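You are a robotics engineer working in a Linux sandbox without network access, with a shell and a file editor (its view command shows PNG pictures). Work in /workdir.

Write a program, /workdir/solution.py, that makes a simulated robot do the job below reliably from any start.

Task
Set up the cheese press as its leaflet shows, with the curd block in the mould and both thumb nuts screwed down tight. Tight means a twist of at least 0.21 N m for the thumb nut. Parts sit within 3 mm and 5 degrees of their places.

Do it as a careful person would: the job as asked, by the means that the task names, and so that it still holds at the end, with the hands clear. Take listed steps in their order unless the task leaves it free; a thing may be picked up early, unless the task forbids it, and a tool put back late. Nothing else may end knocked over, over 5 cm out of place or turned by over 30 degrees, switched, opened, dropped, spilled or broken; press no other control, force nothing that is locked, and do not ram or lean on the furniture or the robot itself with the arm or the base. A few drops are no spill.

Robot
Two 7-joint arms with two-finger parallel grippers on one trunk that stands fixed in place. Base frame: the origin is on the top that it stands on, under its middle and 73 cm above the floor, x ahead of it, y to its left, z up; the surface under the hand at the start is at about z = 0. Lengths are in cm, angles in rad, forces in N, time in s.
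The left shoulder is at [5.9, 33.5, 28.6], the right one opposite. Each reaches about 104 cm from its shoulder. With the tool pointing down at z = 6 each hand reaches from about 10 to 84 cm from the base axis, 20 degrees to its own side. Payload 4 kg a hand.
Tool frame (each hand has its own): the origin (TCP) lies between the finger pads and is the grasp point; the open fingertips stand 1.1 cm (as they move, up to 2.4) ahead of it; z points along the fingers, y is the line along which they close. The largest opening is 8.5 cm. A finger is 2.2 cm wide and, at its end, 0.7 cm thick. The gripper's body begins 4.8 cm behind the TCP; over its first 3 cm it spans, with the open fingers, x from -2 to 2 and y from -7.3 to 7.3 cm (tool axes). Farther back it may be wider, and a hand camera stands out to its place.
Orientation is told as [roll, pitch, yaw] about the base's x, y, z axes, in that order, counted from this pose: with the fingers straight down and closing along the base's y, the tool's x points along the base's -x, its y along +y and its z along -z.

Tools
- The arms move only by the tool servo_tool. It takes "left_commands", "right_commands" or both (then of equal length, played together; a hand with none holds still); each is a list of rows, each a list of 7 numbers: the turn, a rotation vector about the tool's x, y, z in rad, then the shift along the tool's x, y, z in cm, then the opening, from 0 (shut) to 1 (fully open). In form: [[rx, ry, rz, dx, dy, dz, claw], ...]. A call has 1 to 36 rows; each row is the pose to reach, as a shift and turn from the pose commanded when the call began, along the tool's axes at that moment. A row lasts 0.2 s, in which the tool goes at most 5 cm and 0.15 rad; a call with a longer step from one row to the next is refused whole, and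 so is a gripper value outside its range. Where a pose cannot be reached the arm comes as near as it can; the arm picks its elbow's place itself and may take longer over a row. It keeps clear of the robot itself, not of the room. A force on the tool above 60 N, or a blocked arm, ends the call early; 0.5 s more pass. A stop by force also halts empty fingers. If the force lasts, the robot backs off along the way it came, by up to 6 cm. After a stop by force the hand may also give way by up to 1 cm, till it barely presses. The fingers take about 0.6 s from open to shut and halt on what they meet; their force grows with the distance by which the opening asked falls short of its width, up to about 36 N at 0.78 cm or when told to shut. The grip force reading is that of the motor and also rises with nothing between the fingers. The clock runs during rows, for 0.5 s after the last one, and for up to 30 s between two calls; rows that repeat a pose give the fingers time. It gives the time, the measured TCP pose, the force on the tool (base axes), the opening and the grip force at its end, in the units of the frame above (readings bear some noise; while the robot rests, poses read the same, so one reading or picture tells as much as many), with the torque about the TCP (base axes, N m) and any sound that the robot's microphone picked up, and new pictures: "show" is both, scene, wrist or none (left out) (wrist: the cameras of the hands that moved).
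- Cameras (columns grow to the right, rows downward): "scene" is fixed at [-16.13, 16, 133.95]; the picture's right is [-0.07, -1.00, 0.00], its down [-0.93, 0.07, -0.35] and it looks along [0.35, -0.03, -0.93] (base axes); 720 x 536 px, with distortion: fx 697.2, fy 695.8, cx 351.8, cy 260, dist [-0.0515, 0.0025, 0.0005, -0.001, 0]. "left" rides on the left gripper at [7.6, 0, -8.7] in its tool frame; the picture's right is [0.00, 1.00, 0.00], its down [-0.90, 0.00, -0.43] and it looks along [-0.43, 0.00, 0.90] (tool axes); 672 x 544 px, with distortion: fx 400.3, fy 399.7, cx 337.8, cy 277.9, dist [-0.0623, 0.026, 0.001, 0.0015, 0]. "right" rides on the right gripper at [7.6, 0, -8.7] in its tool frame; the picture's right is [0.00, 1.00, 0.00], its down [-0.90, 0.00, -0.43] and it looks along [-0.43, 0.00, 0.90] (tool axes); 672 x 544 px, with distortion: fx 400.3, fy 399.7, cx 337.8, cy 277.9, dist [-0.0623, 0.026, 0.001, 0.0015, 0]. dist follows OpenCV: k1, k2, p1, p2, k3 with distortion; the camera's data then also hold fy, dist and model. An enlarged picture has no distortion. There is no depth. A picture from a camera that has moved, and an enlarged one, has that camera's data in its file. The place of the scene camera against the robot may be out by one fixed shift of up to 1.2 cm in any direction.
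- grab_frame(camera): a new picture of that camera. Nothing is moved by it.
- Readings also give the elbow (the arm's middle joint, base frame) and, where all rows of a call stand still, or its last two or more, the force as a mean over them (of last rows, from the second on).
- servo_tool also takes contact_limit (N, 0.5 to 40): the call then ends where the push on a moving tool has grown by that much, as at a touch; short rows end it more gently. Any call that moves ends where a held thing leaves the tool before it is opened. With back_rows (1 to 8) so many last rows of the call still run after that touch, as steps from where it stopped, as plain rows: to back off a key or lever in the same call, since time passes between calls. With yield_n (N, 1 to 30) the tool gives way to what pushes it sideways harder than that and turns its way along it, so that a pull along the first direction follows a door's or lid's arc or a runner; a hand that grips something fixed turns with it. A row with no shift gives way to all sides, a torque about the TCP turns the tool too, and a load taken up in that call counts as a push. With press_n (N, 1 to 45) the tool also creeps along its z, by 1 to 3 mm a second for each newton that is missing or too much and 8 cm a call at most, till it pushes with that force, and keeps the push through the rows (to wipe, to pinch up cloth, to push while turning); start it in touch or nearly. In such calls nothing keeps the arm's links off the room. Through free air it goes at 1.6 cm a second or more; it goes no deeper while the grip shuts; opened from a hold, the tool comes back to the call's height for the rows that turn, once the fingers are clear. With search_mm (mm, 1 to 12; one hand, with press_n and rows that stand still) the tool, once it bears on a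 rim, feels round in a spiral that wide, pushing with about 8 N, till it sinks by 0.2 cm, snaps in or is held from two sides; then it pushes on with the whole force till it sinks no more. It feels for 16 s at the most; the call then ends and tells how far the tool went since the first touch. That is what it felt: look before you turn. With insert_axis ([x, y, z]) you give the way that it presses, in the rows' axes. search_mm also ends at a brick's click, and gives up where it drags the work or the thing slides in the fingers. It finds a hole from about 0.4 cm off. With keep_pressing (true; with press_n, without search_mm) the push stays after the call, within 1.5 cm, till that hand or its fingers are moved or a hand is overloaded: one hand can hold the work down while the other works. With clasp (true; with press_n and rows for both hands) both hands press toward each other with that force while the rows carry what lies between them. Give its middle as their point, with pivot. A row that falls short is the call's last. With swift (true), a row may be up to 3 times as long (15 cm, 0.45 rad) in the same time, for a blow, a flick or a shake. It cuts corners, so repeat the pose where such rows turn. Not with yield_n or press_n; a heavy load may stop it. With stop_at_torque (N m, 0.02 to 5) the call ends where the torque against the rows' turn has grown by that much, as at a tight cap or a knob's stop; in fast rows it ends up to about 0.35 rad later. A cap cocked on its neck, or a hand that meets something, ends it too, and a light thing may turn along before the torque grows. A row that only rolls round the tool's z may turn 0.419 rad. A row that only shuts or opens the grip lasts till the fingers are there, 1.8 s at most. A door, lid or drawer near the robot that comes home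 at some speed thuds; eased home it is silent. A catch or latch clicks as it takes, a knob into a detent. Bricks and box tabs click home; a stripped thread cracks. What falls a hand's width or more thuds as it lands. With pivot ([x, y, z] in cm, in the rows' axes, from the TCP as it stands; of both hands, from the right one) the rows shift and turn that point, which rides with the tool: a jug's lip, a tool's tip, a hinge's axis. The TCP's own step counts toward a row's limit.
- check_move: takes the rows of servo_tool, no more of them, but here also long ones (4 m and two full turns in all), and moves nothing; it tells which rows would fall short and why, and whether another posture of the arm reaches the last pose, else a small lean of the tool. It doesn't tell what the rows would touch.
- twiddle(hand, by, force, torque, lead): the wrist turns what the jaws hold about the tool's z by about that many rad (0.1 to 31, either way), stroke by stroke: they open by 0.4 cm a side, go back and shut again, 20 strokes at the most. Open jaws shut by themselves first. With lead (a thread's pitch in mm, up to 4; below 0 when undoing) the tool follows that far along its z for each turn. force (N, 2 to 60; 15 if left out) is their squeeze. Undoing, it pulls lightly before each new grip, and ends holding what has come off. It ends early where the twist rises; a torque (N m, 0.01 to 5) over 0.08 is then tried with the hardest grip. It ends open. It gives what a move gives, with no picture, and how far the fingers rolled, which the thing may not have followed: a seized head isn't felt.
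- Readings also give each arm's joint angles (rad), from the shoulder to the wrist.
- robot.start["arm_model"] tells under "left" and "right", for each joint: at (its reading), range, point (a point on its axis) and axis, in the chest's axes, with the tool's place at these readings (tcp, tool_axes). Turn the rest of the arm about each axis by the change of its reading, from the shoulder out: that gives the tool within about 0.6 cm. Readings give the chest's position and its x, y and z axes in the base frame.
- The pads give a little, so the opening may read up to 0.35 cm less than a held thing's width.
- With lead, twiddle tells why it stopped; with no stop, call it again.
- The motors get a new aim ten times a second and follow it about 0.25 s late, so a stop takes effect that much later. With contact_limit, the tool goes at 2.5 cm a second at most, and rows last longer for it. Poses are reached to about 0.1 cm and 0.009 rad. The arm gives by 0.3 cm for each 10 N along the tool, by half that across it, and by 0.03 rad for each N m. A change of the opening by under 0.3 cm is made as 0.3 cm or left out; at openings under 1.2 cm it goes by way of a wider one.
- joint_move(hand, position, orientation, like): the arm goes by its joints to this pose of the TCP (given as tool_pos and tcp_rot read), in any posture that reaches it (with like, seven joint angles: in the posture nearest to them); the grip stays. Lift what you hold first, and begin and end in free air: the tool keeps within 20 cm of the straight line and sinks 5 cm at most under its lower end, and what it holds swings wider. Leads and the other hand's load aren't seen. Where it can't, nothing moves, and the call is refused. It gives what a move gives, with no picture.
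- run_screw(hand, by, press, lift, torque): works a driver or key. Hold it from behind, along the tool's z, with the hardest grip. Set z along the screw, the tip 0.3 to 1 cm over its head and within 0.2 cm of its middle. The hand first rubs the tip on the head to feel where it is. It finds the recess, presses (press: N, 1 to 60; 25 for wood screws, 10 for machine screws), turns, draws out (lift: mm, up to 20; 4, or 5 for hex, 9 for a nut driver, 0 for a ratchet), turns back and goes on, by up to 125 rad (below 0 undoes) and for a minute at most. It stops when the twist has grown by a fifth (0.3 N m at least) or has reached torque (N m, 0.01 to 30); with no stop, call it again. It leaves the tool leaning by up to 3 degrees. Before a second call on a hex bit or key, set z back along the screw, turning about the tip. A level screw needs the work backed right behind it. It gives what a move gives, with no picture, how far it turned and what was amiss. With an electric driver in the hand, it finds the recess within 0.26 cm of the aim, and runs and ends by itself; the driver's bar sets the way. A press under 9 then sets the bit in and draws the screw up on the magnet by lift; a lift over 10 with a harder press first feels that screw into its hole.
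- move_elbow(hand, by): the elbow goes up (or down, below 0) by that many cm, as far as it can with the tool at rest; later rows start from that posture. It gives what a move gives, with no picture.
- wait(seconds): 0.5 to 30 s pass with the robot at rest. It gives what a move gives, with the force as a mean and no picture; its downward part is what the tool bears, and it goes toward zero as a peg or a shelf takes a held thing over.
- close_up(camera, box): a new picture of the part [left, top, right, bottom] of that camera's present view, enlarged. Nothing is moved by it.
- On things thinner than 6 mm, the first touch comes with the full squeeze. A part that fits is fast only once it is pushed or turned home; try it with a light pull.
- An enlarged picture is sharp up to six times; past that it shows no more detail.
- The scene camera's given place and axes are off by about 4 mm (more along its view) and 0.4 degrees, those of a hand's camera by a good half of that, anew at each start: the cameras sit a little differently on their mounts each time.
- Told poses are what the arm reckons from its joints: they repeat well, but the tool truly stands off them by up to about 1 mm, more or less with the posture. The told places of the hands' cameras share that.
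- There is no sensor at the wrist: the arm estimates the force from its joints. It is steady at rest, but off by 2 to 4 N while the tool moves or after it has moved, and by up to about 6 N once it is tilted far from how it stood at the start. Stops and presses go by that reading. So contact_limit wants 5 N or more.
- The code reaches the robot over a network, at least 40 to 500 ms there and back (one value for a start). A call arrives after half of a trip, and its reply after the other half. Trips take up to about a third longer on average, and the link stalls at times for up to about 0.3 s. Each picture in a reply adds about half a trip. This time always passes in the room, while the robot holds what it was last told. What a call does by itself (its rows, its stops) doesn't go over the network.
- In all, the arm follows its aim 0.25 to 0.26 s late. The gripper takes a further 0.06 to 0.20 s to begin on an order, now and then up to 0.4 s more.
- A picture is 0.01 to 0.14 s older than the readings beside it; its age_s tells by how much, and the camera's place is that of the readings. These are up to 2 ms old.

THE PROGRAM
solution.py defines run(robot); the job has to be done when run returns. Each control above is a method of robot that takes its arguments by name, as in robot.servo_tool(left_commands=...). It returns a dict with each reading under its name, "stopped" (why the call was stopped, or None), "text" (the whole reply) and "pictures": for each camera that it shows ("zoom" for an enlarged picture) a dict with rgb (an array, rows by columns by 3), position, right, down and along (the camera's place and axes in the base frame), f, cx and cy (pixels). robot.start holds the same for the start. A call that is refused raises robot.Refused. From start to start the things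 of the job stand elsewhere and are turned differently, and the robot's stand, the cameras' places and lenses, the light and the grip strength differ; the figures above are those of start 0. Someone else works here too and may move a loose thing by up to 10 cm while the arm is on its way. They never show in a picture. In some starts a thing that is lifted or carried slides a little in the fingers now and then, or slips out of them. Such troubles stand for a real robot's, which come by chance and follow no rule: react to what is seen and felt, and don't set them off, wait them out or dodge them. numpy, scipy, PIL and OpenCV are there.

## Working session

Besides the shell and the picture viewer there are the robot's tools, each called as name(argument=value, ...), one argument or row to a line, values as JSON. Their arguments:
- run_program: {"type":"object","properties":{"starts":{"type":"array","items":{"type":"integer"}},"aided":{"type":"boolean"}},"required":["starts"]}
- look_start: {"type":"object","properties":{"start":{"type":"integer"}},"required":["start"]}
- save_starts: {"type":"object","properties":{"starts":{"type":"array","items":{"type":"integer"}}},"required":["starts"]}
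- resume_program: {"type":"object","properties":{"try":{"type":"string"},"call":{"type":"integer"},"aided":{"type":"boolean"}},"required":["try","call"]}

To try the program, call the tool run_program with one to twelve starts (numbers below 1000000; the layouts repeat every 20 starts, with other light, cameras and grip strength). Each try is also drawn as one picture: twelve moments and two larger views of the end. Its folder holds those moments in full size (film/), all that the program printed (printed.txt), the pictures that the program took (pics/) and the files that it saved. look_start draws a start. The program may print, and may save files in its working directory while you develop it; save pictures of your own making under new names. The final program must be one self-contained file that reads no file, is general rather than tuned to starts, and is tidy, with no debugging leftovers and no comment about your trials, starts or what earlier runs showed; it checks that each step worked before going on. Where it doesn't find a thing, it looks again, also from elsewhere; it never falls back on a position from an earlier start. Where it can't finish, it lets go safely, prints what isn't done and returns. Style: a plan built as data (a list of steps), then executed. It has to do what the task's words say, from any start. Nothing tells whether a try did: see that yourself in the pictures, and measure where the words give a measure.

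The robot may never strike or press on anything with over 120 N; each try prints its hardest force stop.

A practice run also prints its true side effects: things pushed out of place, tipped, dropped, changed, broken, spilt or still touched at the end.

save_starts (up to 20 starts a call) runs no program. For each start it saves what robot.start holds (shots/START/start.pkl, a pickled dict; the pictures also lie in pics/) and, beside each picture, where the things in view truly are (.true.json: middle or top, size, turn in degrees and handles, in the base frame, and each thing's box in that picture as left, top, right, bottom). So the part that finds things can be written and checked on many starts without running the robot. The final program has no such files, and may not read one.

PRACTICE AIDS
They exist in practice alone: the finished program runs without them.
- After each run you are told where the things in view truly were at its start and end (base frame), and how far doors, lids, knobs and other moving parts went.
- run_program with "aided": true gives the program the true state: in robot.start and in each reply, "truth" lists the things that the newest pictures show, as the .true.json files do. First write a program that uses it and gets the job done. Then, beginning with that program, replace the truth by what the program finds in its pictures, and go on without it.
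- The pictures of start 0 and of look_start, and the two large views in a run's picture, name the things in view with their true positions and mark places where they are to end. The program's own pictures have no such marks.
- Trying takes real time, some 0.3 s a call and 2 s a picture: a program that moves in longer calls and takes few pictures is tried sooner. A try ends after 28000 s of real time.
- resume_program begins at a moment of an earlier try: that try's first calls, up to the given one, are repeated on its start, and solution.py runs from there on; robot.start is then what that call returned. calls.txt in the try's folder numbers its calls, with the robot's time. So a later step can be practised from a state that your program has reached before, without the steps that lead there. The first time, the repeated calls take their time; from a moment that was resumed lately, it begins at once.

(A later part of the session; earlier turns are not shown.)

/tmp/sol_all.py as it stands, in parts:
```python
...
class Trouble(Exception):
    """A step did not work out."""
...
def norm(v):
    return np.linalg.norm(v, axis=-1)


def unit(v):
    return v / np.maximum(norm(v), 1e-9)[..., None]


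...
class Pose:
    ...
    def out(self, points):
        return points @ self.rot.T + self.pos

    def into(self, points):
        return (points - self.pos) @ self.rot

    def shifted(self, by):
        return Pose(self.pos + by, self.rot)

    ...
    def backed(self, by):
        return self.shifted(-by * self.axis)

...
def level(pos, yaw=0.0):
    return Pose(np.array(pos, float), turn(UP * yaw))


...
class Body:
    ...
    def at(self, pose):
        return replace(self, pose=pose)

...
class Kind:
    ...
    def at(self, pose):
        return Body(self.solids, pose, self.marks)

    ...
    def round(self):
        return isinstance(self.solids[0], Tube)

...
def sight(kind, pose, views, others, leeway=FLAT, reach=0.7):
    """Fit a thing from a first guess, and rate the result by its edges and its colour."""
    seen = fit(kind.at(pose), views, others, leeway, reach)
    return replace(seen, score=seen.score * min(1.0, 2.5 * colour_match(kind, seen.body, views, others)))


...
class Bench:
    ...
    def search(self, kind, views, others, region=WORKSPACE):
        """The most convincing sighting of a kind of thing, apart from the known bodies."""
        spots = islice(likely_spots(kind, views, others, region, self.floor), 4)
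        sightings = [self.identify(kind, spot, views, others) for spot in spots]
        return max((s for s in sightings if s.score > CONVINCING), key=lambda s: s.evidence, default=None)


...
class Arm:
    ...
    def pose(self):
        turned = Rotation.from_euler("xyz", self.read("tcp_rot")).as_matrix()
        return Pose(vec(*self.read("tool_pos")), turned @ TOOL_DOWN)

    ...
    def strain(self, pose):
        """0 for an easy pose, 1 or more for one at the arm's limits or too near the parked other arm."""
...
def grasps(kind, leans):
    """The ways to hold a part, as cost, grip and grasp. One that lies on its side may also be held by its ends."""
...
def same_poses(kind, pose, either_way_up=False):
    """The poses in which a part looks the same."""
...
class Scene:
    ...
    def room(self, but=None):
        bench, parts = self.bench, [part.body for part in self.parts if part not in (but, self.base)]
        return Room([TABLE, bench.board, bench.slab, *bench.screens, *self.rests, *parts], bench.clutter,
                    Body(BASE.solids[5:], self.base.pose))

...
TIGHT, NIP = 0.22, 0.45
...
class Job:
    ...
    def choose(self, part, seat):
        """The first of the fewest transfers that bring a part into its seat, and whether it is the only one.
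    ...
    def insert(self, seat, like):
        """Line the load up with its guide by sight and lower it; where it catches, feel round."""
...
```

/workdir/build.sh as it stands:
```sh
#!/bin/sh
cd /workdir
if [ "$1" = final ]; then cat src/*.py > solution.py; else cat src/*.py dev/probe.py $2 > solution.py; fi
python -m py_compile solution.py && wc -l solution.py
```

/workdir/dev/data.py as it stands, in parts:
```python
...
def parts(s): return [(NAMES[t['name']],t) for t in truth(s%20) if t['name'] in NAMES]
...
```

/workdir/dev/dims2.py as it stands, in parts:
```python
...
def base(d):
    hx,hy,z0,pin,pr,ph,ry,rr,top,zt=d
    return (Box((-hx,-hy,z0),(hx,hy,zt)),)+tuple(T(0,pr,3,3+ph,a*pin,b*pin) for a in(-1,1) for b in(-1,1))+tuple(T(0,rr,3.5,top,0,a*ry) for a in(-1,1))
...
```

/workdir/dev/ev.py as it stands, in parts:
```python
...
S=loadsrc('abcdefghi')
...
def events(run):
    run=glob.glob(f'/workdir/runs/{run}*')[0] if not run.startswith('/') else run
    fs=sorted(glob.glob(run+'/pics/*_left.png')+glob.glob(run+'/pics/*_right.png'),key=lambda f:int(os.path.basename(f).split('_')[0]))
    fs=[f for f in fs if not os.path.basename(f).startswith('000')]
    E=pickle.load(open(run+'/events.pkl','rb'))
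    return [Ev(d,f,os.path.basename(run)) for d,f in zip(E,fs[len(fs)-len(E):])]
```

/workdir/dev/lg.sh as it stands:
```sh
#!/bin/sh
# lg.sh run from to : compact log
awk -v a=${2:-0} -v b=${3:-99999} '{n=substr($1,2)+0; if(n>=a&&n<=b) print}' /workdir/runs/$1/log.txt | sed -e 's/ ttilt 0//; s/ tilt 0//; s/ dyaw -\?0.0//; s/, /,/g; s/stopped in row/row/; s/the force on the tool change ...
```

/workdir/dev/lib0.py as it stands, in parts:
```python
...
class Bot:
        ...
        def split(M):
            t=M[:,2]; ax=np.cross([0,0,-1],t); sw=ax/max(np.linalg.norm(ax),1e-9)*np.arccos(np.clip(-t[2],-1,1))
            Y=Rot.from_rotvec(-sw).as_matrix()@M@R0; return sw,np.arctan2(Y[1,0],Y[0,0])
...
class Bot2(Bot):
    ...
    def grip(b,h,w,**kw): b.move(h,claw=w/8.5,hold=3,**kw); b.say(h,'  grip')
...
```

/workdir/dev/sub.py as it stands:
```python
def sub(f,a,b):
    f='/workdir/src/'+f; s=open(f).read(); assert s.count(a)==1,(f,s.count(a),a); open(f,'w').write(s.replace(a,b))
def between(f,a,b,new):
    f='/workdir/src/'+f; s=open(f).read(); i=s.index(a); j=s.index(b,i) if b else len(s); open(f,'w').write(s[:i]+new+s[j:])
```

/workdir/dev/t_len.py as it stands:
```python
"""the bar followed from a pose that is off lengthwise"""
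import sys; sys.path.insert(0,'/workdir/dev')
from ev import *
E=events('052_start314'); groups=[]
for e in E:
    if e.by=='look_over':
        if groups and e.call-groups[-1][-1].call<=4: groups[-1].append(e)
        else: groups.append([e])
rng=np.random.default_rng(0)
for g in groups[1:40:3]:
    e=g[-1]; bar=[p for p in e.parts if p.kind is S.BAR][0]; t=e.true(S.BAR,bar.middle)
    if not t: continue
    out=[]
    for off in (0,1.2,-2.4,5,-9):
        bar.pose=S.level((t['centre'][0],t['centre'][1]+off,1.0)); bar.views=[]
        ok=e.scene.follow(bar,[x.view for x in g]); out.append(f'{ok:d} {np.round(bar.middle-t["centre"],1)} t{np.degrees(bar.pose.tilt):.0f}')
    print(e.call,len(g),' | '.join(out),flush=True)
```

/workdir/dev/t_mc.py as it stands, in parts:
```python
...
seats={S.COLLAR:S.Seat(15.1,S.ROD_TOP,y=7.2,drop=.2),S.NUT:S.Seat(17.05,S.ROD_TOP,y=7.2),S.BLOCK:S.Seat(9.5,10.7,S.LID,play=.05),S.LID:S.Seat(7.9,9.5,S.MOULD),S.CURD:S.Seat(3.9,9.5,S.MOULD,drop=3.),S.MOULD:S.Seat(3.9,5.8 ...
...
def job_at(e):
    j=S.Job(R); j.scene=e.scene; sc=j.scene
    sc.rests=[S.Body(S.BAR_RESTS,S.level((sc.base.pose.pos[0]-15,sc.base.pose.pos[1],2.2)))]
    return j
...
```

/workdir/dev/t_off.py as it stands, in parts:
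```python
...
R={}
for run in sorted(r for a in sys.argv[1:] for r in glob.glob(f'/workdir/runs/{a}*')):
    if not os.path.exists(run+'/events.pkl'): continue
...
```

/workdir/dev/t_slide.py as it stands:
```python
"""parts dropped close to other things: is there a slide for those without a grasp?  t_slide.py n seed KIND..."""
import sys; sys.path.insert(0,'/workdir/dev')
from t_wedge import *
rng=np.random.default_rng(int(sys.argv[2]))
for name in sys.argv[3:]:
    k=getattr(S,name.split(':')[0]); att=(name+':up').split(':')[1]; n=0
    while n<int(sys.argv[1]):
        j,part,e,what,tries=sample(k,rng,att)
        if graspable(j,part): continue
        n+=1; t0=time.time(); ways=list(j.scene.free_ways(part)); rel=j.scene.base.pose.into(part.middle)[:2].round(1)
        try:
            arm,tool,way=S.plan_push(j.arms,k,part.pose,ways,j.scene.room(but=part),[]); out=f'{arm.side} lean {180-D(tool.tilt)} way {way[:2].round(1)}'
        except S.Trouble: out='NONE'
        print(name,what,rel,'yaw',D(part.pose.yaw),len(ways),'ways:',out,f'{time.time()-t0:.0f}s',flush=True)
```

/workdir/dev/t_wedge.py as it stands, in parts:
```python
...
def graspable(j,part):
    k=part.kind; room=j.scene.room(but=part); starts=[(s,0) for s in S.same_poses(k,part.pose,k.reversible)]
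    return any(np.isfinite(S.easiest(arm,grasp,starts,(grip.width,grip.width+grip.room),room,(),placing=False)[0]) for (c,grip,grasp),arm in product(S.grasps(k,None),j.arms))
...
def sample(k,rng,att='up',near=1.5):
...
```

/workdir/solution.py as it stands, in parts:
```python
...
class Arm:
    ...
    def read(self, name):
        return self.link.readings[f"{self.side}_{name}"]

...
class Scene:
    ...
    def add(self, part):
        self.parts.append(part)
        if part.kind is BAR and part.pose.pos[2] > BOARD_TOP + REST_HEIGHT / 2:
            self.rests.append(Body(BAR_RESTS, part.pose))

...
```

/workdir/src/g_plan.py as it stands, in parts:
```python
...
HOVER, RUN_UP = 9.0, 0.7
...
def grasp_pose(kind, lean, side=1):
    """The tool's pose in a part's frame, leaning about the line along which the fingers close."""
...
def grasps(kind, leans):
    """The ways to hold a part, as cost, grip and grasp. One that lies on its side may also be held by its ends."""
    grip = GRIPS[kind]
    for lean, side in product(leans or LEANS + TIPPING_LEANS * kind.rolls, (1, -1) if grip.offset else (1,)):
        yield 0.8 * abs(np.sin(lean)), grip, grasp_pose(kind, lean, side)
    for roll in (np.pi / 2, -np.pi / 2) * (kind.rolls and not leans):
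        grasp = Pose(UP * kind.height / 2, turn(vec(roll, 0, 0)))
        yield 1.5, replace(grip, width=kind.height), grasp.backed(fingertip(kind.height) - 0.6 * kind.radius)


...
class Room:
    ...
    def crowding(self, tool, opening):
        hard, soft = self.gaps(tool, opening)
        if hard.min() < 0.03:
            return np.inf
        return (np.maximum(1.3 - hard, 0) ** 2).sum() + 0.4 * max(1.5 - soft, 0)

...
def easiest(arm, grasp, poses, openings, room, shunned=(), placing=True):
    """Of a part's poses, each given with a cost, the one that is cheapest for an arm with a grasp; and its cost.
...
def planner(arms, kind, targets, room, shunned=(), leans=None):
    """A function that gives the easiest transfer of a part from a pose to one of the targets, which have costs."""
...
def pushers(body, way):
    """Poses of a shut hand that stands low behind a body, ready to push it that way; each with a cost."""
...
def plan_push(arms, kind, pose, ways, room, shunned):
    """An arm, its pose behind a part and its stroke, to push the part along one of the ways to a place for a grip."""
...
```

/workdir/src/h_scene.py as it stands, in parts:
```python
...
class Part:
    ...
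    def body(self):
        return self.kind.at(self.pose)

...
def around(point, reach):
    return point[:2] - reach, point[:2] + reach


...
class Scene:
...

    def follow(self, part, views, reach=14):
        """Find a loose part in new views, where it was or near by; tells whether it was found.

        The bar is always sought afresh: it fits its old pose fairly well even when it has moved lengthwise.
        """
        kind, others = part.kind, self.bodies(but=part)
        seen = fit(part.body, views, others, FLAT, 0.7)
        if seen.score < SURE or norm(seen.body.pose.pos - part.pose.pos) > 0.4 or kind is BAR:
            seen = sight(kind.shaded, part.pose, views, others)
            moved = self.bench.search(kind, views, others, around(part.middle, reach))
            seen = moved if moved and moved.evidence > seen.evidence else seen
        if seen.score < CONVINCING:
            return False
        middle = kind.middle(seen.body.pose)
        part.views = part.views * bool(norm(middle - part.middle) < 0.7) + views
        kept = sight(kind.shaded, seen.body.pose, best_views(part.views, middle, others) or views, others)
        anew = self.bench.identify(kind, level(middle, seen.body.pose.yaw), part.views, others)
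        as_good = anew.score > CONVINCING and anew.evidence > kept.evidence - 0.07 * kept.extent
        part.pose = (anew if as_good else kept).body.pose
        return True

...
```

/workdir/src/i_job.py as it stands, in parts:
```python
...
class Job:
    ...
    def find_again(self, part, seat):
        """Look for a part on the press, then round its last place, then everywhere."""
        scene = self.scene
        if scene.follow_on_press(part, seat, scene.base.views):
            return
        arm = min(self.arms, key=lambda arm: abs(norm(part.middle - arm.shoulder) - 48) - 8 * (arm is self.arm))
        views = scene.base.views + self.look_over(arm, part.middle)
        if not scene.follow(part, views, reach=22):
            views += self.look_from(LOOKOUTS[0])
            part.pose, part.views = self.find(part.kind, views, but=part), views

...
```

```bash
cd /workdir && python - <<'E'
import sys; sys.path.insert(0,'dev')
from sub import *
sub('h_scene.py','''            seen = sight(kind.shaded, part.pose, views, others)
            moved = self.bench.search(kind, views, others, around(part.middle, reach))
            seen = moved if moved and moved.evidence > seen.evidence else seen
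''','''            moved = self.bench.search(kind, views, others, around(part.middle, reach))
            poses = [part.pose, moved.body.pose] if moved else [part.pose]
            seen = max((sight(kind.shaded, pose, views, others) for pose in poses), key=lambda seen: seen.evidence)
''')
E
(timeout 550 python dev/t_len.py 2>&1 | tail -20) & (timeout 550 python dev/t_follow.py 049 048 2>&1 | tail -20); wait
```

```text
048_start113  24s
048_start119 drai(t0) 0.23/0>0.23/0 | moul(t0) 0.23/0>0.23/0 | curd(t0) 0.24/0>0.24/0 | lid(t0) 0.23/0>0.23/0 | pres(t0) 0.25/0>0.25/0 | cros(t0) 0.24/0>0.24/0 | coll(t0) 0.25/0>0.25/0 | thum(t0) 0.26/0>0.27/0 33s
049_start112  23s
049_start115 curd(t17) 0.14/-1>0.13/-1 25s
049_start116 thum(t40) 0.14/-19>0.14/-19 24s
049_start118  25s
049_start119  22s
41 3 1 [-0.1  0.   0. ] t3 | 1 [-0.1  0.   0. ] t3 | 1 [-0.1  0.   0. ] t3 | 1 [-0.1  0.   0. ] t3 | 1 [-0.1  0.   0. ] t3
102 3 1 [-0. -0. -0.] t0 | 1 [-0. -0. -0.] t0 | 1 [-0. -0. -0.] t0 | 1 [-0. -0. -0.] t0 | 1 [-0. -0. -0.] t0
163 3 1 [-0.1 -0.  -0. ] t0 | 1 [-0.1 -0.  -0. ] t0 | 1 [-0.1 -0.  -0. ] t0 | 1 [-0.1 -0.  -0. ] t0 | 1 [-0.1  2.4 -0. ] t0
218 3 1 [-0. -0.  0.] t3 | 1 [-0. -0.  0.] t3 | 1 [-0. -0.  0.] t3 | 1 [-0. -0.  0.] t3 | 1 [-0.   2.4 -0. ] t0
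292 3 1 [-0.1 -0.  -0. ] t0 | 1 [-0.1 -0.  -0. ] t0 | 1 [-0.1 -0.  -0. ] t0 | 1 [-0.1 -0.  -0. ] t0 | 1 [-0.   2.5 -0. ] t0
342 3 1 [-0.1 -0.   0. ] t0 | 1 [-0.1 -0.   0. ] t0 | 1 [-0.1 -0.   0. ] t0 | 1 [-0.1 -0.   0. ] t0 | 1 [-0.   2.4 -0. ] t0
395 3 1 [-0.1  0.  -0. ] t0 | 1 [-0.1  0.  -0. ] t0 | 1 [-0.1  0.  -0. ] t0 | 1 [-0.1  0.  -0. ] t0 | 1 [-0.1 -7.8 -0.1] t4
453 3 1 [-0.  0.  0.] t3 | 1 [-0.  0.  0.] t3 | 1 [-0.  0.  0.] t3 | 1 [-0.  0.  0.] t3 | 1 [-0.  -6.9 -0. ] t5
505 3 1 [-0.2 -0.1 -0.2] t12 | 1 [-0.2 -0.1 -0.1] t12 | 1 [-0.2 -0.1 -0.2] t12 | 1 [-0.2 -0.1 -0.2] t12 | 1 [-0.   2.3 -0. ] t0
556 3 1 [-0.  -0.1  0. ] t0 | 1 [-0.  -0.1  0. ] t0 | 1 [-0.  -0.1  0. ] t0 | 1 [-0.  -2.5  0. ] t0 | 1 [-0.1 -8.7 -0. ] t0
610 3 1 [-0. -0.  0.] t0 | 1 [-0. -0.  0.] t0 | 1 [-0. -0.  0.] t0 | 1 [-0. -0.  0.] t0 | 1 [-0.   2.4  0. ] t0
667 3 1 [-0. -0. -0.] t0 | 1 [-0. -0.  0.] t0 | 1 [-0. -0.  0.] t0 | 1 [-0. -0.  0.] t0 | 1 [-0. -0.  0.] t0
```

```bash
cd /workdir && python - <<'E'
import sys; sys.path.insert(0,'dev')
from sub import *
sub('h_scene.py','around(part.middle, reach))','around(part.middle, reach + kind.radius))')
sub('h_scene.py','def follow(self, part, views, reach=14):','def follow(self, part, views, reach=13):')
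sub('i_job.py','reach=22','reach=20')
E
timeout 500 python dev/t_len.py 2>&1 | tail -20; python dev/mkresume.py 051_start314 206 1
```

```text
41 3 1 [-0.1  0.   0. ] t3 | 1 [-0.1  0.   0. ] t3 | 1 [-0.1  0.   0. ] t3 | 1 [-0.  0.  0.] t4 | 1 [-0.1  0.   0. ] t3
102 3 1 [0. 0. 0.] t4 | 1 [0. 0. 0.] t4 | 1 [0. 0. 0.] t4 | 1 [-0.  0.  0.] t4 | 1 [0. 0. 0.] t4
163 3 1 [-0.1 -0.  -0. ] t0 | 1 [-0.1 -0.  -0. ] t0 | 1 [-0.1 -0.  -0. ] t0 | 1 [-0.1 -0.  -0. ] t0 | 1 [-0.1 -0.  -0. ] t0
218 3 1 [-0. -0.  0.] t3 | 1 [-0. -0.  0.] t3 | 1 [-0. -0.  0.] t3 | 1 [-0. -0.  0.] t3 | 1 [-0. -0.  0.] t3
292 3 1 [-0.1 -0.  -0. ] t0 | 1 [-0.1 -0.  -0. ] t0 | 1 [-0.1 -0.  -0. ] t0 | 1 [-0.1 -0.  -0. ] t0 | 1 [-0.1 -0.  -0. ] t0
342 3 1 [-0.1 -0.   0. ] t0 | 1 [-0.1 -0.   0. ] t0 | 1 [-0.1 -0.   0. ] t0 | 1 [-0.1 -0.   0. ] t0 | 1 [-0.1 -0.   0. ] t0
395 3 1 [-0.1  0.  -0. ] t0 | 1 [-0.1  0.  -0. ] t0 | 1 [-0.1  0.  -0. ] t0 | 1 [-0.1  0.  -0. ] t0 | 1 [-0.1  0.  -0. ] t0
453 3 1 [-0.  0.  0.] t3 | 1 [-0.  0.  0.] t3 | 1 [-0.  0.  0.] t3 | 1 [-0.  0.  0.] t3 | 1 [-0.  0.  0.] t3
505 3 1 [-0.2 -0.1 -0.1] t12 | 1 [-0.2 -0.1 -0.1] t12 | 1 [-0.2 -0.1 -0.1] t12 | 1 [-0.2 -0.1 -0.1] t12 | 1 [-0.2 -0.1 -0.2] t12
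556 3 1 [-0.  -0.1  0. ] t0 | 1 [-0.  -0.1  0. ] t0 | 1 [-0.  -0.1  0. ] t0 | 1 [-0.  -0.1  0. ] t0 | 1 [-0.  -0.1  0. ] t0
1839 solution.py
```

resume_program(
  try="050_start314",
  call=202,
  aided=true,
)

```text
start 314: the program ran to its end; ended at 788 s after 61 calls; force stops 0; side effects: none; picture: runs/053_start314/film.png
truly, at the start (base frame, cm): whey dish middle [36.8, 31.4, 1.9], turned -176.0 degrees; draining stand middle [19.7, 29.6, 2.2], turned 123.0 degrees; cheese mould middle [41.0, -9.5, 3.8], turned -102.0 degrees; curd block middle [39.0, -20.6, 3.0], turned -180.0 degrees; mould lid middle [28.1, -5.6, 2.4], turned 12.0 degrees; pressing block middle [31.0, -14.0, 3.0], turned 81.0 degrees; cross bar middle [20.5, 9.0, 3.0], turned -90.0 degrees; spacer collar middle [9.4, -3.2, 0.6], turned 33.0 degrees; spacer collar middle [13.0, -11.2, 0.6], turned 73.0 degrees; thumb nut middle [19.2, -11.0, 1.8], turned -90.0 degrees; thumb nut middle [16.2, -19.6, 1.8], turned 154.0 degrees; lid middle [61.5, -33.0, 16.7], turned -90.0 degrees; glass storage jar middle [61.5, -33.0, 8.2], turned -90.0 degrees; lid middle [61.5, -48.0, 16.7], turned -90.0 degrees; cheese press leaflet middle [59.5, 9.0, 13.3], turned -90.0 degrees; cheese press base middle [35.5, 9.0, 10.3], turned -90.0 degrees
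truly, at the end (base frame, cm): whey dish middle [35.5, 9.0, 4.9], turned -177.0 degrees; draining stand middle [35.5, 9.0, 5.6], turned 48.0 degrees; cheese mould middle [35.5, 9.1, 7.7], turned -82.0 degrees; mould lid middle [35.4, 9.1, 10.3], turned 151.0 degrees; pressing block middle [35.4, 9.0, 12.5], turned -157.0 degrees; cross bar middle [35.5, 8.9, 15.3], turned -90.0 degrees; spacer collar middle [9.4, -3.2, 0.6], turned 33.0 degrees; spacer collar middle [13.0, -11.2, 0.6], turned 73.0 degrees; thumb nut middle [19.2, -11.0, 1.8], turned -90.0 degrees; thumb nut middle [16.2, -19.6, 1.8], turned 154.0 degrees; cheese press base middle [35.5, 9.0, 10.3], turned -90.0 degrees; blue work board middle [32.0, 9.0, 1.1], turned -90.0 degrees; cheese press leaflet middle [59.5, 9.0, 13.3], turned -90.0 degrees; red napkin middle [31.5, 59.8, 1.7], its own corners [[29.4, 70.2, 0.1], [22.1, 58.6, 0.5], [30.6, 45.4, 2.6], [41.7, 65.4, 0.1]], 35% lying open; lid middle [61.5, 51.0, 16.7], turned -90.0 degrees; lid middle [61.5, 66.0, 16.7], turned -90.0 degrees
resumed part done
```

```bash
cd /workdir && dev/lg.sh 053_start314 0 999 200
```

```text
[1 t577]  hand freed
[10 t598]  BASE again base at [35.5,9.0,2.5] err [-0.03,0.01,-7.83] 0.86/1142/0.01 +4
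[10 t598]  on press False False cross bar at [20.5,9.0,3.0] err [-6.53,-0.13,1.2] 0.28(0.08)/475/0.05 0.25(0.04)/514/0.50 0.24(0.04)/517/0.23 +8
[19 t623]   follow True cross bar at [26.9,9.1,1.8] err [-0.07,-0.02,-0.0] dyaw -0.5 0.06/946/0.44 0.38/551/0.28 +106
[19 t623]  found again cross bar at [26.9,9.1,1.8] err [-0.07,-0.02,-0.0] dyaw -0.5
[19 t623] CHOOSE cross bar NOGRASP RELAY
[19 t623]  PUSH left [26.84,-2.32,3.8] yaw 0 lean 0 way [0.1,12.7,0.0] 31s
[39 t714]   follow True cross bar at [27.1,20.7,1.9] tilt 2 err [-0.02,-0.15,0.08] dyaw 0.2 0.84/462/0.35 0.88(0.76)/461/0.38 +90
[39 t714]  pushed cross bar at [27.1,20.7,1.9] tilt 2 err [-0.02,-0.15,0.08] dyaw 0.2
[39 t714] CHOOSE cross bar right cost 2.8 yaw -90>-90 lean 2>0 to [35.5,9.0,14.6] direct
[45 t744]   follow True cross bar at [27.1,20.8,1.9] tilt 2 err [-0.01,-0.14,0.08] dyaw 0.3 0.89/188/0.14 0.98(0.26)/188/0.11 +77
[51 t759]  take True w 3.19 27.6 0.93/150/0.15 j3 -0.97
[54 t765]   load cross bar at [40.5,9.1,24.4] err [0.03,0.06,0.05] ttilt 1 dyaw 0.2 0.92/113/0.06 0.93/113/0.43 0.90/112/0.90
[54 t765]   base  [0.01,-0.01,-7.83] 0.91 
[58 t784]   lower left 0.03 F [-1.0,-0.7,0.5]
[61 t788]   base  [0.0,0.03,-7.83] 0.84 
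[61 t788]   seated True cross bar at [35.5,9.0,15.3] err [-0.0,0.06,-0.01] 0.93(0.88)/166/0.07
[61 t788]  confirm cross bar at [35.5,9.0,15.3] err [-0.0,0.06,-0.01] off [-0.0,-0.07,-0.0]
```

View /workdir/runs/053_start314/film.png

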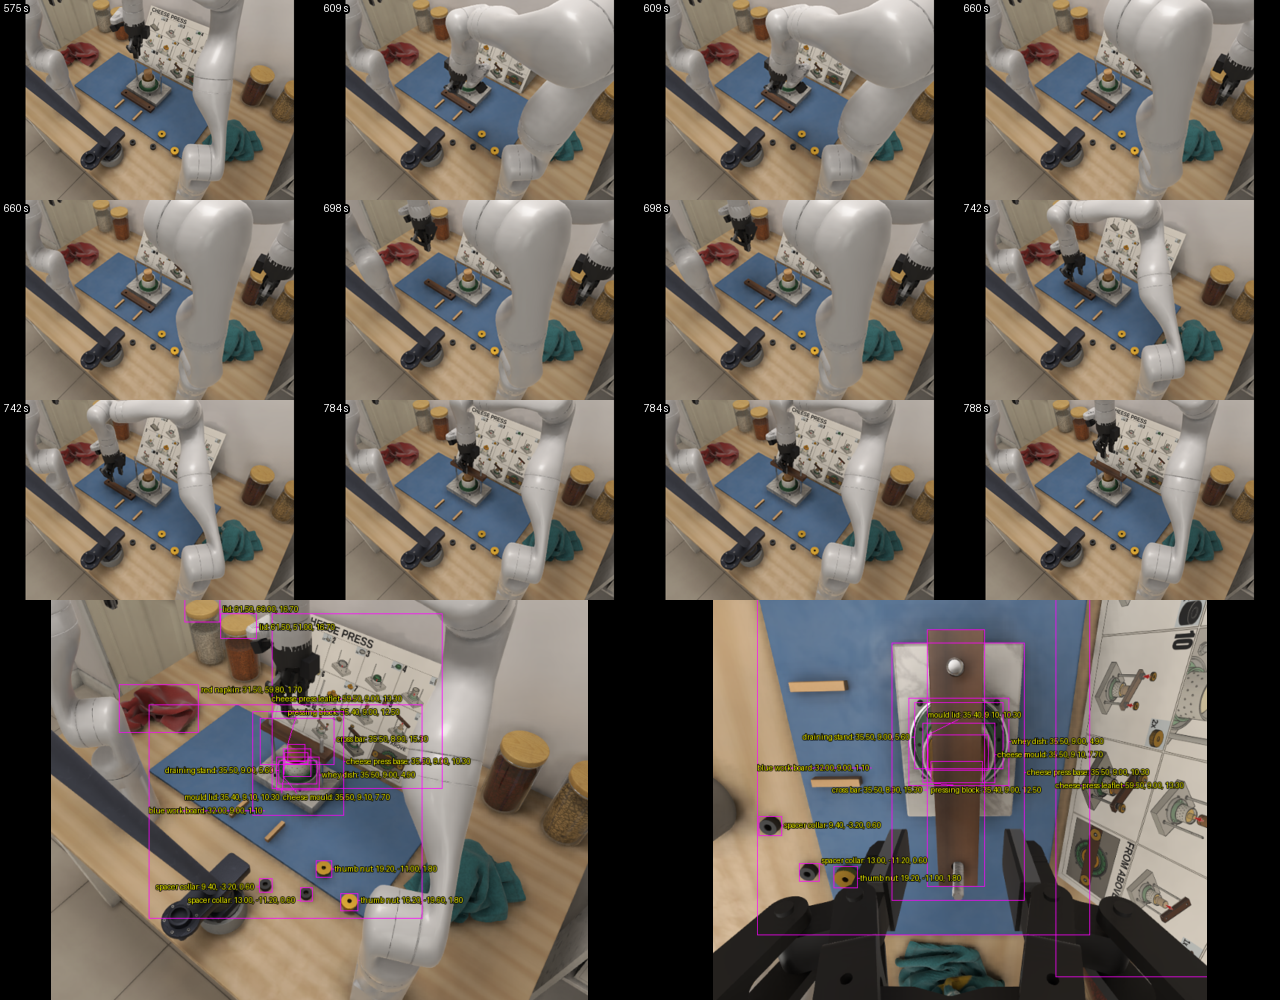

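```bash
cd /workdir && python - <<'E'
import sys; sys.path.insert(0,'dev')
from sub import *
between('g_plan.py','def plan_push(',None,'''def plan_push(arms, kind, pose, ways, room, shunned):
    """An arm, its pose behind a part and its stroke, to push the part along one of the ways to a place for a grip."""
    def passes(arm, tool, stroke):
        return all(arm.strain(place) < 1 and np.isfinite(room.crowding(place, 0))
                   for place in (tool.shifted(share * stroke) for share in np.linspace(0, 1, 8)))

    best_cost, best = np.inf, None
    for way in sorted(ways, key=norm):
        end, stroke = pose.shifted(way), way + RUN_UP * unit(way)
        effort = planner(arms, kind, [(end, 0.1 * norm(way))], room)(end).cost
        for arm in arms if effort < best_cost else []:
            tools = [(tool, cost) for tool, cost in pushers(kind.at(pose), way) if passes(arm, tool, stroke)]
            cost, tool = easiest(arm, level((0, 0, 0)), tools, [0], room, shunned, placing=False)
            if effort + 0.3 * cost < best_cost:
                best_cost, best = effort + 0.3 * cost, (arm, tool, stroke)
    if not best:
        raise Trouble(f"no hand can get at the {kind.name} where it lies")
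    return best
''')
E
cat dev/t_wedge.py; (timeout 560 python dev/t_slide.py 3 1 BAR NUT 2>&1 | tail) & (timeout 560 python dev/t_slide.py 4 2 COLLAR:side COLLAR 2>&1 | tail); wait
```

```text
"""parts dropped close to other things: is there any grasp?  t_wedge.py n seed KIND..."""
import sys; sys.path.insert(0,'/workdir/dev')
from t_mc import *
from itertools import product
def graspable(j,part):
    k=part.kind; room=j.scene.room(but=part); starts=[(s,0) for s in S.same_poses(k,part.pose,k.reversible)]
    return any(np.isfinite(S.easiest(arm,grasp,starts,(grip.width,grip.width+grip.room),room,(),placing=False)[0]) for (c,grip,grasp),arm in product(S.grasps(k,None),j.arms))
EV={}
def sample(k,rng,att='up',near=1.5):
    r=RUNS[rng.integers(len(RUNS))]; E=events('/workdir/runs/'+r)
    loads=[i for i,e in enumerate(E) if e.load and e.load.kind is k and E[i-1].by=='take']; i=loads[rng.integers(len(loads))]
    e=E[i-1]; j=job_at(e); part=e.parts[E[i].parts.index(E[i].load)]; p0=part.middle; sc=j.scene
    ax=S.UP if att=='up' else S.compass(24)[rng.integers(24)]; tries=0
    while True:
        u=rng.uniform(0,1); p=p0+(sc.base.pose.pos-p0)*u+np.r_[rng.normal(0,3.5,2),0]
        pose=sc.bench.resting(k,S.level(p,part.pose.yaw+rng.normal(0,.12)),ax); sk=k.at(pose).skin(.4)
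        floor=sc.bench.floor(sk)
        if np.ptp(floor): continue
        B={q.kind.name:q.body for q in e.parts[1:] if q is not part}; B.update(rests=sc.rests[0],rods=S.Body(S.BASE.solids[1:],sc.base.pose),trunk=S.ROBOT_FEET)
        if floor[0]<2: B['slab']=sc.bench.slab
        if floor[0]<.5: B['board']=sc.bench.board
        G={n:b.distance(sk).min() for n,b in B.items()}; n=min(G,key=G.get)
        if G[n]>0.03:
            tries+=1
            if G[n]<near: break
    part.pose=pose
    return j,part,e,f'{n} {G[n]:.1f}'+' ONSLAB'*int(floor[0]>2),tries
if __name__=='__main__':
    rng=np.random.default_rng(int(sys.argv[2]))
    for name in sys.argv[3:]:
        k=getattr(S,name.split(':')[0]); att=(name+':up').split(':')[1]; bad=[]; N=0; t0=time.time()
        for trial in range(int(sys.argv[1])):
            j,part,e,what,tries=sample(k,rng,att); N+=tries
            if not graspable(j,part): bad.append(what)
        print(name,f'{len(bad)} of {sys.argv[1]} near, of {N} drops;',', '.join(sorted(bad)),f'{time.time()-t0:.0f}s',flush=True)
BAR slab 0.6 [-8.6  3.1] yaw 2 16 ways: right lean 14 way [  0.5 -15.7] 11s
BAR rests 0.5 [-10.1  -0.3] yaw 1 13 ways: left lean 0 way [-0.2 12.7] 22s
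BAR rests 0.2 [-10.3  -5.6] yaw 12 7 ways: NONE 7s
NUT whey dish 0.5 ONSLAB [-3.3  6.1] yaw -11 19 ways: NONE 35s
NUT slab 1.1 [8.8 0.1] yaw -8 19 ways: left lean 0 way [  0.  -12.7] 44s
NUT whey dish 0.5 ONSLAB [-3.2  6.4] yaw 3 20 ways: NONE 45s
COLLAR:side slab 0.3 [7.7 0.7] yaw 45 20 ways: NONE 27s
COLLAR:side whey dish 0.2 ONSLAB [-2.5 -5.2] yaw -15 13 ways: NONE 15s
COLLAR:side slab 0.3 [7.7 1.8] yaw -45 20 ways: NONE 26s
COLLAR:side slab 0.7 [-7.9 -4. ] yaw 60 28 ways: right lean 14 way [ 0.  -9.7] 41s
COLLAR slab 0.1 [ -0.5 -10.5] yaw 21 29 ways: left lean 26 way [9.7 0. ] 131s
COLLAR slab 0.2 [-7.5 -7.8] yaw -18 29 ways: right lean 14 way [-0.  -4.7] 120s
COLLAR slab 0.1 [-7.5  3.5] yaw 9 29 ways: right lean 14 way [  0.1 -15.7] 76s
```

```bash
cd /workdir && cat > dev/t_tight.py <<'E'
"""does a tighter opening give a grasp where the usual one has none?"""
import sys; sys.path.insert(0,'/workdir/dev')
from t_wedge import *
def gr(j,part,room_,leans=None,up=0):
    k=part.kind; room=j.scene.room(but=part); starts=[(s,0) for s in S.same_poses(k,part.pose,k.reversible)]
    return any(np.isfinite(S.easiest(arm,grasp.backed(up),starts,(grip.width,grip.width+room_),room,(),placing=False)[0]) for (c,grip,grasp),arm in product(S.grasps(k,leans),j.arms))
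rng=np.random.default_rng(int(sys.argv[2]))
for name in sys.argv[3:]:
    k=getattr(S,name.split(':')[0]); att=(name+':up').split(':')[1]; bad=[]; N=0; t0=time.time()
    for trial in range(int(sys.argv[1])):
        j,part,e,what,tries=sample(k,rng,att); N+=tries
        if not graspable(j,part): bad.append(what+str(j.scene.base.pose.into(part.middle)[:2].round(1))+' '+'T'*gr(j,part,0.6)+'L'*gr(j,part,0.6,(0.8,-0.8,0.95,-0.95))+'U'*gr(j,part,0.6,None,0.35))
    print(name,f'{len(bad)} of {sys.argv[1]} near, of {N} drops;',', '.join(sorted(bad)),f'{time.time()-t0:.0f}s',flush=True)
E
(timeout 570 python dev/t_tight.py 40 1 NUT NUT:side BAR 2>&1 | tail) & (timeout 570 python dev/t_tight.py 40 2 COLLAR:side COLLAR 2>&1 | tail); wait
```

```text
NUT 3 of 40 near, of 162 drops; whey dish 0.1 ONSLAB[-3.1 -5.9] LU, whey dish 0.4 ONSLAB[-2.5 -6.4] U, whey dish 0.5 ONSLAB[-2.9 -6.5]  27s
NUT:side 12 of 40 near, of 179 drops; board 0.6[-21.3 -25.3] U, slab 0.1[ -0.8 -11. ] U, slab 0.3[ -5.3 -10.6] , slab 0.3[-7.6 -4.4] U, slab 0.4[-8.2 -6.6] U, slab 0.5[ -4.3 -11.3] , slab 0.5[ 7.4 -2.5] , slab 0.6[ -3.1 -11.4] TU, slab 0.6[-7.8  1.5] U, whey dish 0.3 ONSLAB[2.9 6.3] , whey dish 0.4 ONSLAB[-4.2 -5.3] , whey dish 0.5 ONSLAB[-2.7 -6.3] U 26s
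BAR 32 of 40 near, of 40 drops; rests 0.0[-10.   1.] U, rests 0.1[-9.8 -1.1] U, rests 0.3[-9.3  3.6] , rests 0.4[-9.4  8.1] , rests 0.5[-10.1  -7.7] TU, rests 0.6[-10.    3.6] TU, rests 0.6[-10.1  -6.5] U, rests 0.6[-9.6 -8.3] , rests 0.8[-9.8  1.3] TU, rests 0.9[-9.8 -0.1] U, rests 1.0[-9.7 -0.6] TU, rests 1.1[-9.5  3.3] , rests 1.3[-9.4 -6.3] , slab 0.0[-8.2 -2.1] , slab 0.1[-8.7  1.4] , slab 0.2[-8.2  1.5] , slab 0.3[-8.8 -1.2] , slab 0.4[-8.2  1.7] , slab 0.5[-8.9  0.4] , slab 0.6[-8.5 -3.3] , slab 0.6[-8.6  5.8] , slab 0.6[-8.7  0.5] , slab 0.6[-8.7  0.6] , slab 0.6[-9.1 -3. ] , slab 0.6[-9.3  0.7] , slab 0.7[-9.  -5.1] , slab 0.8[-8.9  7.2] , slab 0.8[-9.  -3.1] , slab 0.8[-9.3  1.8] , slab 1.0[-8.8 -0.9] , slab 1.0[-8.9  5.6] , slab 1.1[-9.3 -5.4]  11s
COLLAR:side 16 of 40 near, of 133 drops; rests 0.2[-13.1  -3.4] , rods 0.2 ONSLAB[3.7 5. ] U, rods 0.3 ONSLAB[-4.5 -5. ] , rods 0.5 ONSLAB[ 1.9 -7.6] , slab 0.2[-7.7  8.5] , slab 0.2[-7.7 -0.7] , slab 0.3[7.7 0.7] , slab 0.3[7.7 1.8] , slab 0.5[-7.5  4.8] , slab 0.5[-8.  -2.4] , slab 0.6[-7.9 -0. ] , slab 0.7[-7.9 -4. ] , slab 0.9[-7.7 -3.5] , whey dish 0.2 ONSLAB[-2.5 -5.2] , whey dish 0.3 ONSLAB[-1.7 -6.2] , whey dish 0.5 ONSLAB[-2.9 -5.7]  61s
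COLLAR 1 of 40 near, of 123 drops; slab 0.2[-7.6  1. ] U 17s
```

```bash
cd /workdir && python - <<'E'
import sys; sys.path.insert(0,'dev')
from sub import *
sub('g_plan.py','''    """The ways to hold a part, as cost, grip and grasp. One that lies on its side may also be held by its ends."""
''','''    """The ways to hold a part, as cost, grip and grasp.

    In a tight corner it may be held higher up, with the jaws barely open; lying on its side, also by its ends.
    """
''')
sub('g_plan.py','''        yield 0.8 * abs(np.sin(lean)), grip, grasp_pose(kind, lean, side)
''','''        cost, grasp = 0.8 * abs(np.sin(lean)), grasp_pose(kind, lean, side)
        yield cost, grip, grasp
        yield cost + 4, replace(grip, room=0.6), grasp.backed(0.35)
''')
E
cat dev/t_mc.py | head -60; cat dev/t_plan.py | head -40
```

```text
"""planner completeness: t_mc.py KIND attitude(up|down|side) n seed"""
import sys; sys.path.insert(0,'/workdir/dev')
from ev import *
import time,copy
RUNS=['039_start50','039_start51','039_start53','039_start56','039_start58','039_start59','038_start12','038_start14','038_start41','038_start48']
st=pickle.load(open(glob.glob('/workdir/shots/19/start.pkl')[0],'rb'))
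class R: start=st; Refused=Exception
seats={S.COLLAR:S.Seat(15.1,S.ROD_TOP,y=7.2,drop=.2),S.NUT:S.Seat(17.05,S.ROD_TOP,y=7.2),S.BLOCK:S.Seat(9.5,10.7,S.LID,play=.05),S.LID:S.Seat(7.9,9.5,S.MOULD),S.CURD:S.Seat(3.9,9.5,S.MOULD,drop=3.),S.MOULD:S.Seat(3.9,5.8,S.STAND),S.STAND:S.Seat(3.4,4.8,S.DISH),S.DISH:S.Seat(3,3.8),S.BAR:S.Seat(13.5,S.ROD_TOP)}
D=lambda x:int(round(np.degrees(x)))
def job_at(e):
    j=S.Job(R); j.scene=e.scene; sc=j.scene
    sc.rests=[S.Body(S.BAR_RESTS,S.level((sc.base.pose.pos[0]-15,sc.base.pose.pos[1],2.2)))]
    return j
def chain(j,part,seat):
    out=[]
    for n in range(6):
        try: T,direct=j.choose(part,seat)
        except S.Trouble as t: return out+['FAIL']
        a,b=T.start@T.grasp,T.target@T.grasp
        out.append(f"{T.arm.side[0]}{T.cost:.1f} {180-D(a.tilt)}>{180-D(b.tilt)} t{D(T.target.tilt)}"+' HOME'*direct+f' {T.target.pos[:2].round(0)}'*(not direct))
        if direct: return out
        part.pose=T.target
    return out+['LOOP']
if __name__=='__main__':
    k=getattr(S,sys.argv[1]); att=sys.argv[2]; rng=np.random.default_rng(int(sys.argv[4])); fails=0; T0=time.time()
    for trial in range(int(sys.argv[3])):
        E=events('/workdir/runs/'+RUNS[rng.integers(len(RUNS))])
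        loads=[i for i,e in enumerate(E) if e.load and e.load.kind is k and E[i-1].by=='take']; i=loads[rng.integers(len(loads))]
        e=E[i-1]; j=job_at(e); part=e.parts[E[i].parts.index(E[i].load)]; p0=part.middle; sc=j.scene
        ax={'up':S.UP,'down':-S.UP}.get(att,S.compass(24)[rng.integers(24)])
        while True:
            a=rng.uniform(0,6.3); u=rng.uniform(0,1)*rng.integers(2)*(att!='up')
            p=p0+(sc.base.pose.pos-p0)*u+rng.uniform(3,10)*np.array([np.cos(a),np.sin(a),0])
            pose=sc.bench.resting(k,S.level(p,part.pose.yaw+rng.uniform(-.5,.5)),ax); sk=k.at(pose).skin(.4)
            if min(b.distance(sk).min() for b in [q.body for q in e.parts if q is not part]+sc.bench.screens+sc.rests)>0.05 and np.ptp(sc.bench.floor(sk))==0: break
        part.pose=pose; t0=time.time(); out=chain(j,part,seats[k]); bad=out[-1] in('FAIL','LOOP'); fails+=bad
        if bad or len(sys.argv)>5: print(e.run,p[:2].round(1),'base',sc.base.pose.pos[:2].round(1),ax.round(1),out,f'{time.time()-t0:.0f}s',flush=True)
    print(sys.argv[1:],'fails',fails,f'{time.time()-T0:.0f}s')
import sys,time; sys.path.insert(0,'/workdir/dev')
from data import *
S=loadsrc('abcdefg')
K=dict(dish=S.DISH,stand=S.STAND,mould=S.MOULD,curd=S.CURD,lid=S.LID,block=S.BLOCK,bar=S.BAR,collar=S.COLLAR,nut=S.NUT)
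Z=dict(dish=3,stand=3.4,mould=3.9,curd=3.9,lid=7.9,block=9.5,bar=13.5,collar=15.1,nut=17.05)
class R: Refused=KeyError
for s in range(int(sys.argv[1]),20,int(sys.argv[2])):
    r=R(); r.start=pickle.load(open(f'/workdir/shots/{s}/start.pkl','rb')); link=S.Link(r); arms=[S.Arm(link,h) for h in('left','right')]
    B=S.level(basepos(s)); bench=S.Bench(S.BOARD.at(S.level(B.pos+[-3.5,0,-1]))); base=S.BASE.at(B)
    P=[]
    for n in K:
        for m,t in parts(s):
            if m!=n: continue
            k=K[n]; c=np.array(t['centre']); ax=S.UP
            if t['tilt']>80: ax=np.array([np.cos(np.radians(t['yaw']+90)),np.sin(np.radians(t['yaw']+90)),0]); ax*=np.sign(ax[0])
            elif t['tilt']>3:
                l=bench.board.pose.into(c)[:2]; j=np.argmax(np.abs(l)-(16.3,33)); o=np.eye(3)[j]*np.sign(l[j]); a=np.radians(t['tilt']); ax=S.UP*np.cos(a)+o*np.sin(a)
            P.append([n,k,S.Pose(c-ax*k.height/2,S.turn(S.turn_between(S.UP,ax)))])
    rests=S.Body(S.BAR_RESTS,P[6][2]); out=f'{s}:'; t0=time.time()
    rods=B.out(np.array([(0,y,z) for y in S.RODS for z in np.arange(3,18.7,.6)]))
    rods=S.Body(S.BASE.solids[5:],B).skin(.7)
    for i,p in enumerate(P):
        n,k,pose=p; y=0 if i<7 else S.RODS[(i+1)%2]; seat=B@S.level((0,y,Z[n]))
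        room=S.Room([S.TABLE,bench.board,*bench.screens,S.Body(S.BASE.solids[:5],B),rests]+[q[1].at(q[2]) for q in P if q is not p],bench.clutter,rods)
        T=S.plan_transfer(arms,k,pose,[seat.shifted(S.UP*(2.9 if n=='curd' else .05))],room,[])
        if T.arm:
            a,b=T.start@T.grasp,T.target@T.grasp; D=lambda x:int(round(np.degrees(x)))
            out+=f' {n[:3]} {T.arm.side[0]}{T.cost:.1f} {D(S.split_rotation(a.rot)[0])}>{D(S.split_rotation(b.rot)[0])}'+(f' L{180-D(b.tilt)}' if D(b.tilt)<178 else '')+';'
        else: out+=f' {n} NONE;'
        p[2]=seat
    print(out,round(time.time()-t0),flush=True)
```

```bash
cd /workdir && cat > dev/t_tight2.py <<'E'
"""is the tight grip chosen in ordinary starts?"""
import sys; sys.path.insert(0,'/workdir/dev')
from t_mc import *
for run in sorted(r for a in sys.argv[1:] for r in glob.glob(f'/workdir/runs/{a}*')):
    E=events(run); out=[]; t0=time.time()
    for e,n in zip(E,E[1:]):
        if e.by=='take' and n.load:
            part=e.parts[n.parts.index(n.load)]; j=job_at(e); seat=seats[part.kind]
            if part.kind in (S.COLLAR,S.NUT) and not any(p.seat and p.kind is part.kind for p in e.parts): seat=S.replace(seat,y=-7.2)
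            T,direct=j.choose(part,seat)
            out.append(f"{part.kind.name[:3]}{T.cost:.1f}"+'*TIGHT'*(T.arm is not None and T.grip.room==0.6)+'R'*(not direct))
    print(os.path.basename(run),' '.join(out),f'{time.time()-t0:.0f}s',flush=True)
E
(timeout 570 python dev/t_tight2.py 049 048 043 2>&1 | tail -20) & (timeout 570 python dev/t_tight2.py 039 2>&1 | tail -20); wait
```

```text
039_start50 whe1.2 dra4.4 mou0.4 cur1.3 lid1.7 pre0.4 cro2.5 col3.1 col3.7 thu2.2 thu1.2 16s
039_start51 whe1.6 dra3.2 mou0.3 cur2.0 lid1.6 pre0.5 cro1.5 col2.6 col4.7 thu1.3 thu4.0 19s
039_start52 whe1.1 dra4.1 mou0.3 cur1.4 lid1.5 pre0.5 cro1.7 col2.7 col2.6 16s
039_start53 whe1.1 dra3.5 mou0.4 cur1.3 lid1.6 pre0.3 cro2.5 col3.2 col3.0 thu2.2 thu1.2 15s
039_start55 whe1.1 dra2.5 mou0.3 cur1.6 lid1.5 pre0.5 cro1.7 col2.8 col3.0 thu1.2 thu11.6R thu3.8 thu3.8 61s
039_start56 whe1.1 dra4.1 mou0.4 cur1.3 lid1.7 pre0.4 cro2.5 col3.8 col3.5 thu4.3 thu1.6 18s
039_start58 whe1.1 dra3.8 mou0.3 cur1.7 lid1.5 pre0.4 cro2.4 col2.7 col3.2 thu1.5 thu2.5 20s
039_start59 whe1.0 dra2.0 mou0.3 cur1.4 lid1.9 pre0.9 cro1.5 col2.7 col2.8 thu2.0 thu4.0 19s
039_start60 whe1.1 dra2.5 mou0.3 cur1.5 lid1.5 pre6.2R 33s
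039_start63 whe1.1 dra4.1 mou0.3 cur1.7 lid1.5 pre0.5 cro1.7 col3.1 12s
043_start76 whe0.9 dra4.0 mou0.4 cur1.3 lid1.7 pre0.4 cro2.5 col3.8 col3.4 thu4.2 thu1.1 thu1.5 18s
043_start77 whe1.1 dra4.0 mou0.4 cur1.3 lid1.7 pre0.4 cro2.5 col3.3 col3.1 thu2.1 thu1.3 17s
043_start78 whe1.1 dra4.1 mou0.3 cur1.7 lid1.5 pre0.4 cro2.4 col2.8 col2.7 thu1.4 thu2.5 18s
043_start79 whe1.1 dra2.0 mou0.3 cur1.4 lid1.9 pre0.9 cro1.5 col2.7 col3.5 thu2.0 thu4.1 15s
043_start80 whe1.1 dra2.5 mou0.3 cur1.5 lid1.5 pre6.1R pre2.9 cro1.7 col3.6 col2.6 thu2.4 thu1.4 41s
043_start81 whe1.1 dra4.3 mou0.4 cur1.3 lid1.7 pre0.4 cro2.5 col3.8 col3.1 thu3.0 thu2.3 18s
043_start82 whe0.9 dra2.7 mou0.3 cur1.4 lid1.5 pre0.9 cro1.7 col2.6 col3.9 thu9.7R thu3.1 thu1.3 50s
043_start83 whe1.1 dra4.3 mou0.3 cur1.7 lid1.5 pre0.5 cro1.7 col3.1 col2.9 thu3.6 thu1.1 17s
043_start84 whe1.3 dra3.3 mou0.4 cur1.6 lid1.5 pre1.1 cro1.5 col2.7 col2.7 thu3.5 thu1.2 19s
043_start85 whe1.3 dra2.9 mou0.3 cur1.8 lid1.5 pre6.8R pre3.4 cro1.5 col3.1 col2.7 thu1.2 thu5.0 44s
043_start86 whe1.1 dra3.5 mou0.4 cur1.3 lid1.7 pre0.4 cro2.4 col3.2 col3.1 thu2.2 thu2.1 18s
043_start87 whe1.0 dra3.3 mou0.3 cur2.1 lid1.5 pre6.4R pre3.2 cro1.5 col2.6 col3.2 thu2.5 thu1.5 49s
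048_start113 whe1.1 dra3.5 mou0.4 cur1.3 lid1.6 pre0.4 cro2.4 col3.2 col3.1 thu2.2 thu1.3 19s
048_start119 whe1.0 dra2.0 mou0.3 cur1.4 lid1.9 pre0.9 cro1.5 col2.7 col3.5 col3.1 thu4.0 thu2.5 thu2.0 22s
049_start112 whe1.0 dra4.1 mou0.3 cur1.4 lid1.5 pre1.0 cro1.7 col2.7 col2.6 thu1.2 thu3.7 19s
049_start115 whe1.1 dra4.1 mou0.3 cur1.6 lid1.5 pre0.5 cro1.7 col2.8 col3.0 thu1.2 thu3.1 18s
049_start116 whe1.1 dra4.1 mou0.4 cur1.3 lid1.7 pre0.4 cro2.5 col3.7 col3.5 thu3.6 thu1.1 thu1.5 20s
049_start118 whe1.1 dra4.0 mou0.3 cur1.7 lid2.2 pre0.4 cro2.4 col2.8 col2.7 thu1.4 thu1.2 21s
049_start119 whe1.0 dra2.0 mou0.3 cur1.4 lid1.9 pre0.9 cro1.5 col3.1 col2.7 thu2.0 thu4.1 18s
```

```bash
cd /workdir && ./build.sh final && awk 'length>120' solution.py; python - <<'E'
import ast,re
s=open('/workdir/solution.py').read(); t=ast.parse(s)
names=set()
for n in ast.walk(t):
    if isinstance(n,(ast.FunctionDef,ast.ClassDef)): names.add(n.name)
for n in t.body:
    if isinstance(n,ast.Assign):
        for x in ast.walk(n.targets[0]):
            if isinstance(x,ast.Name): names.add(x.id)
    if isinstance(n,(ast.Import,ast.ImportFrom)):
        names|={a.asname or a.name for a in n.names}
print('used once:',[n for n in names if len(re.findall(r'\b'+n+r'\b',s))<2])
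E
grep -n "open(\|truth\|pickle" solution.py; cp solution.py dev/final_v3.py; rm -rf /tmp/src_v3; cp -r src /tmp/src_v3
```

```text
1736 solution.py
used once: ['__matmul__']
```

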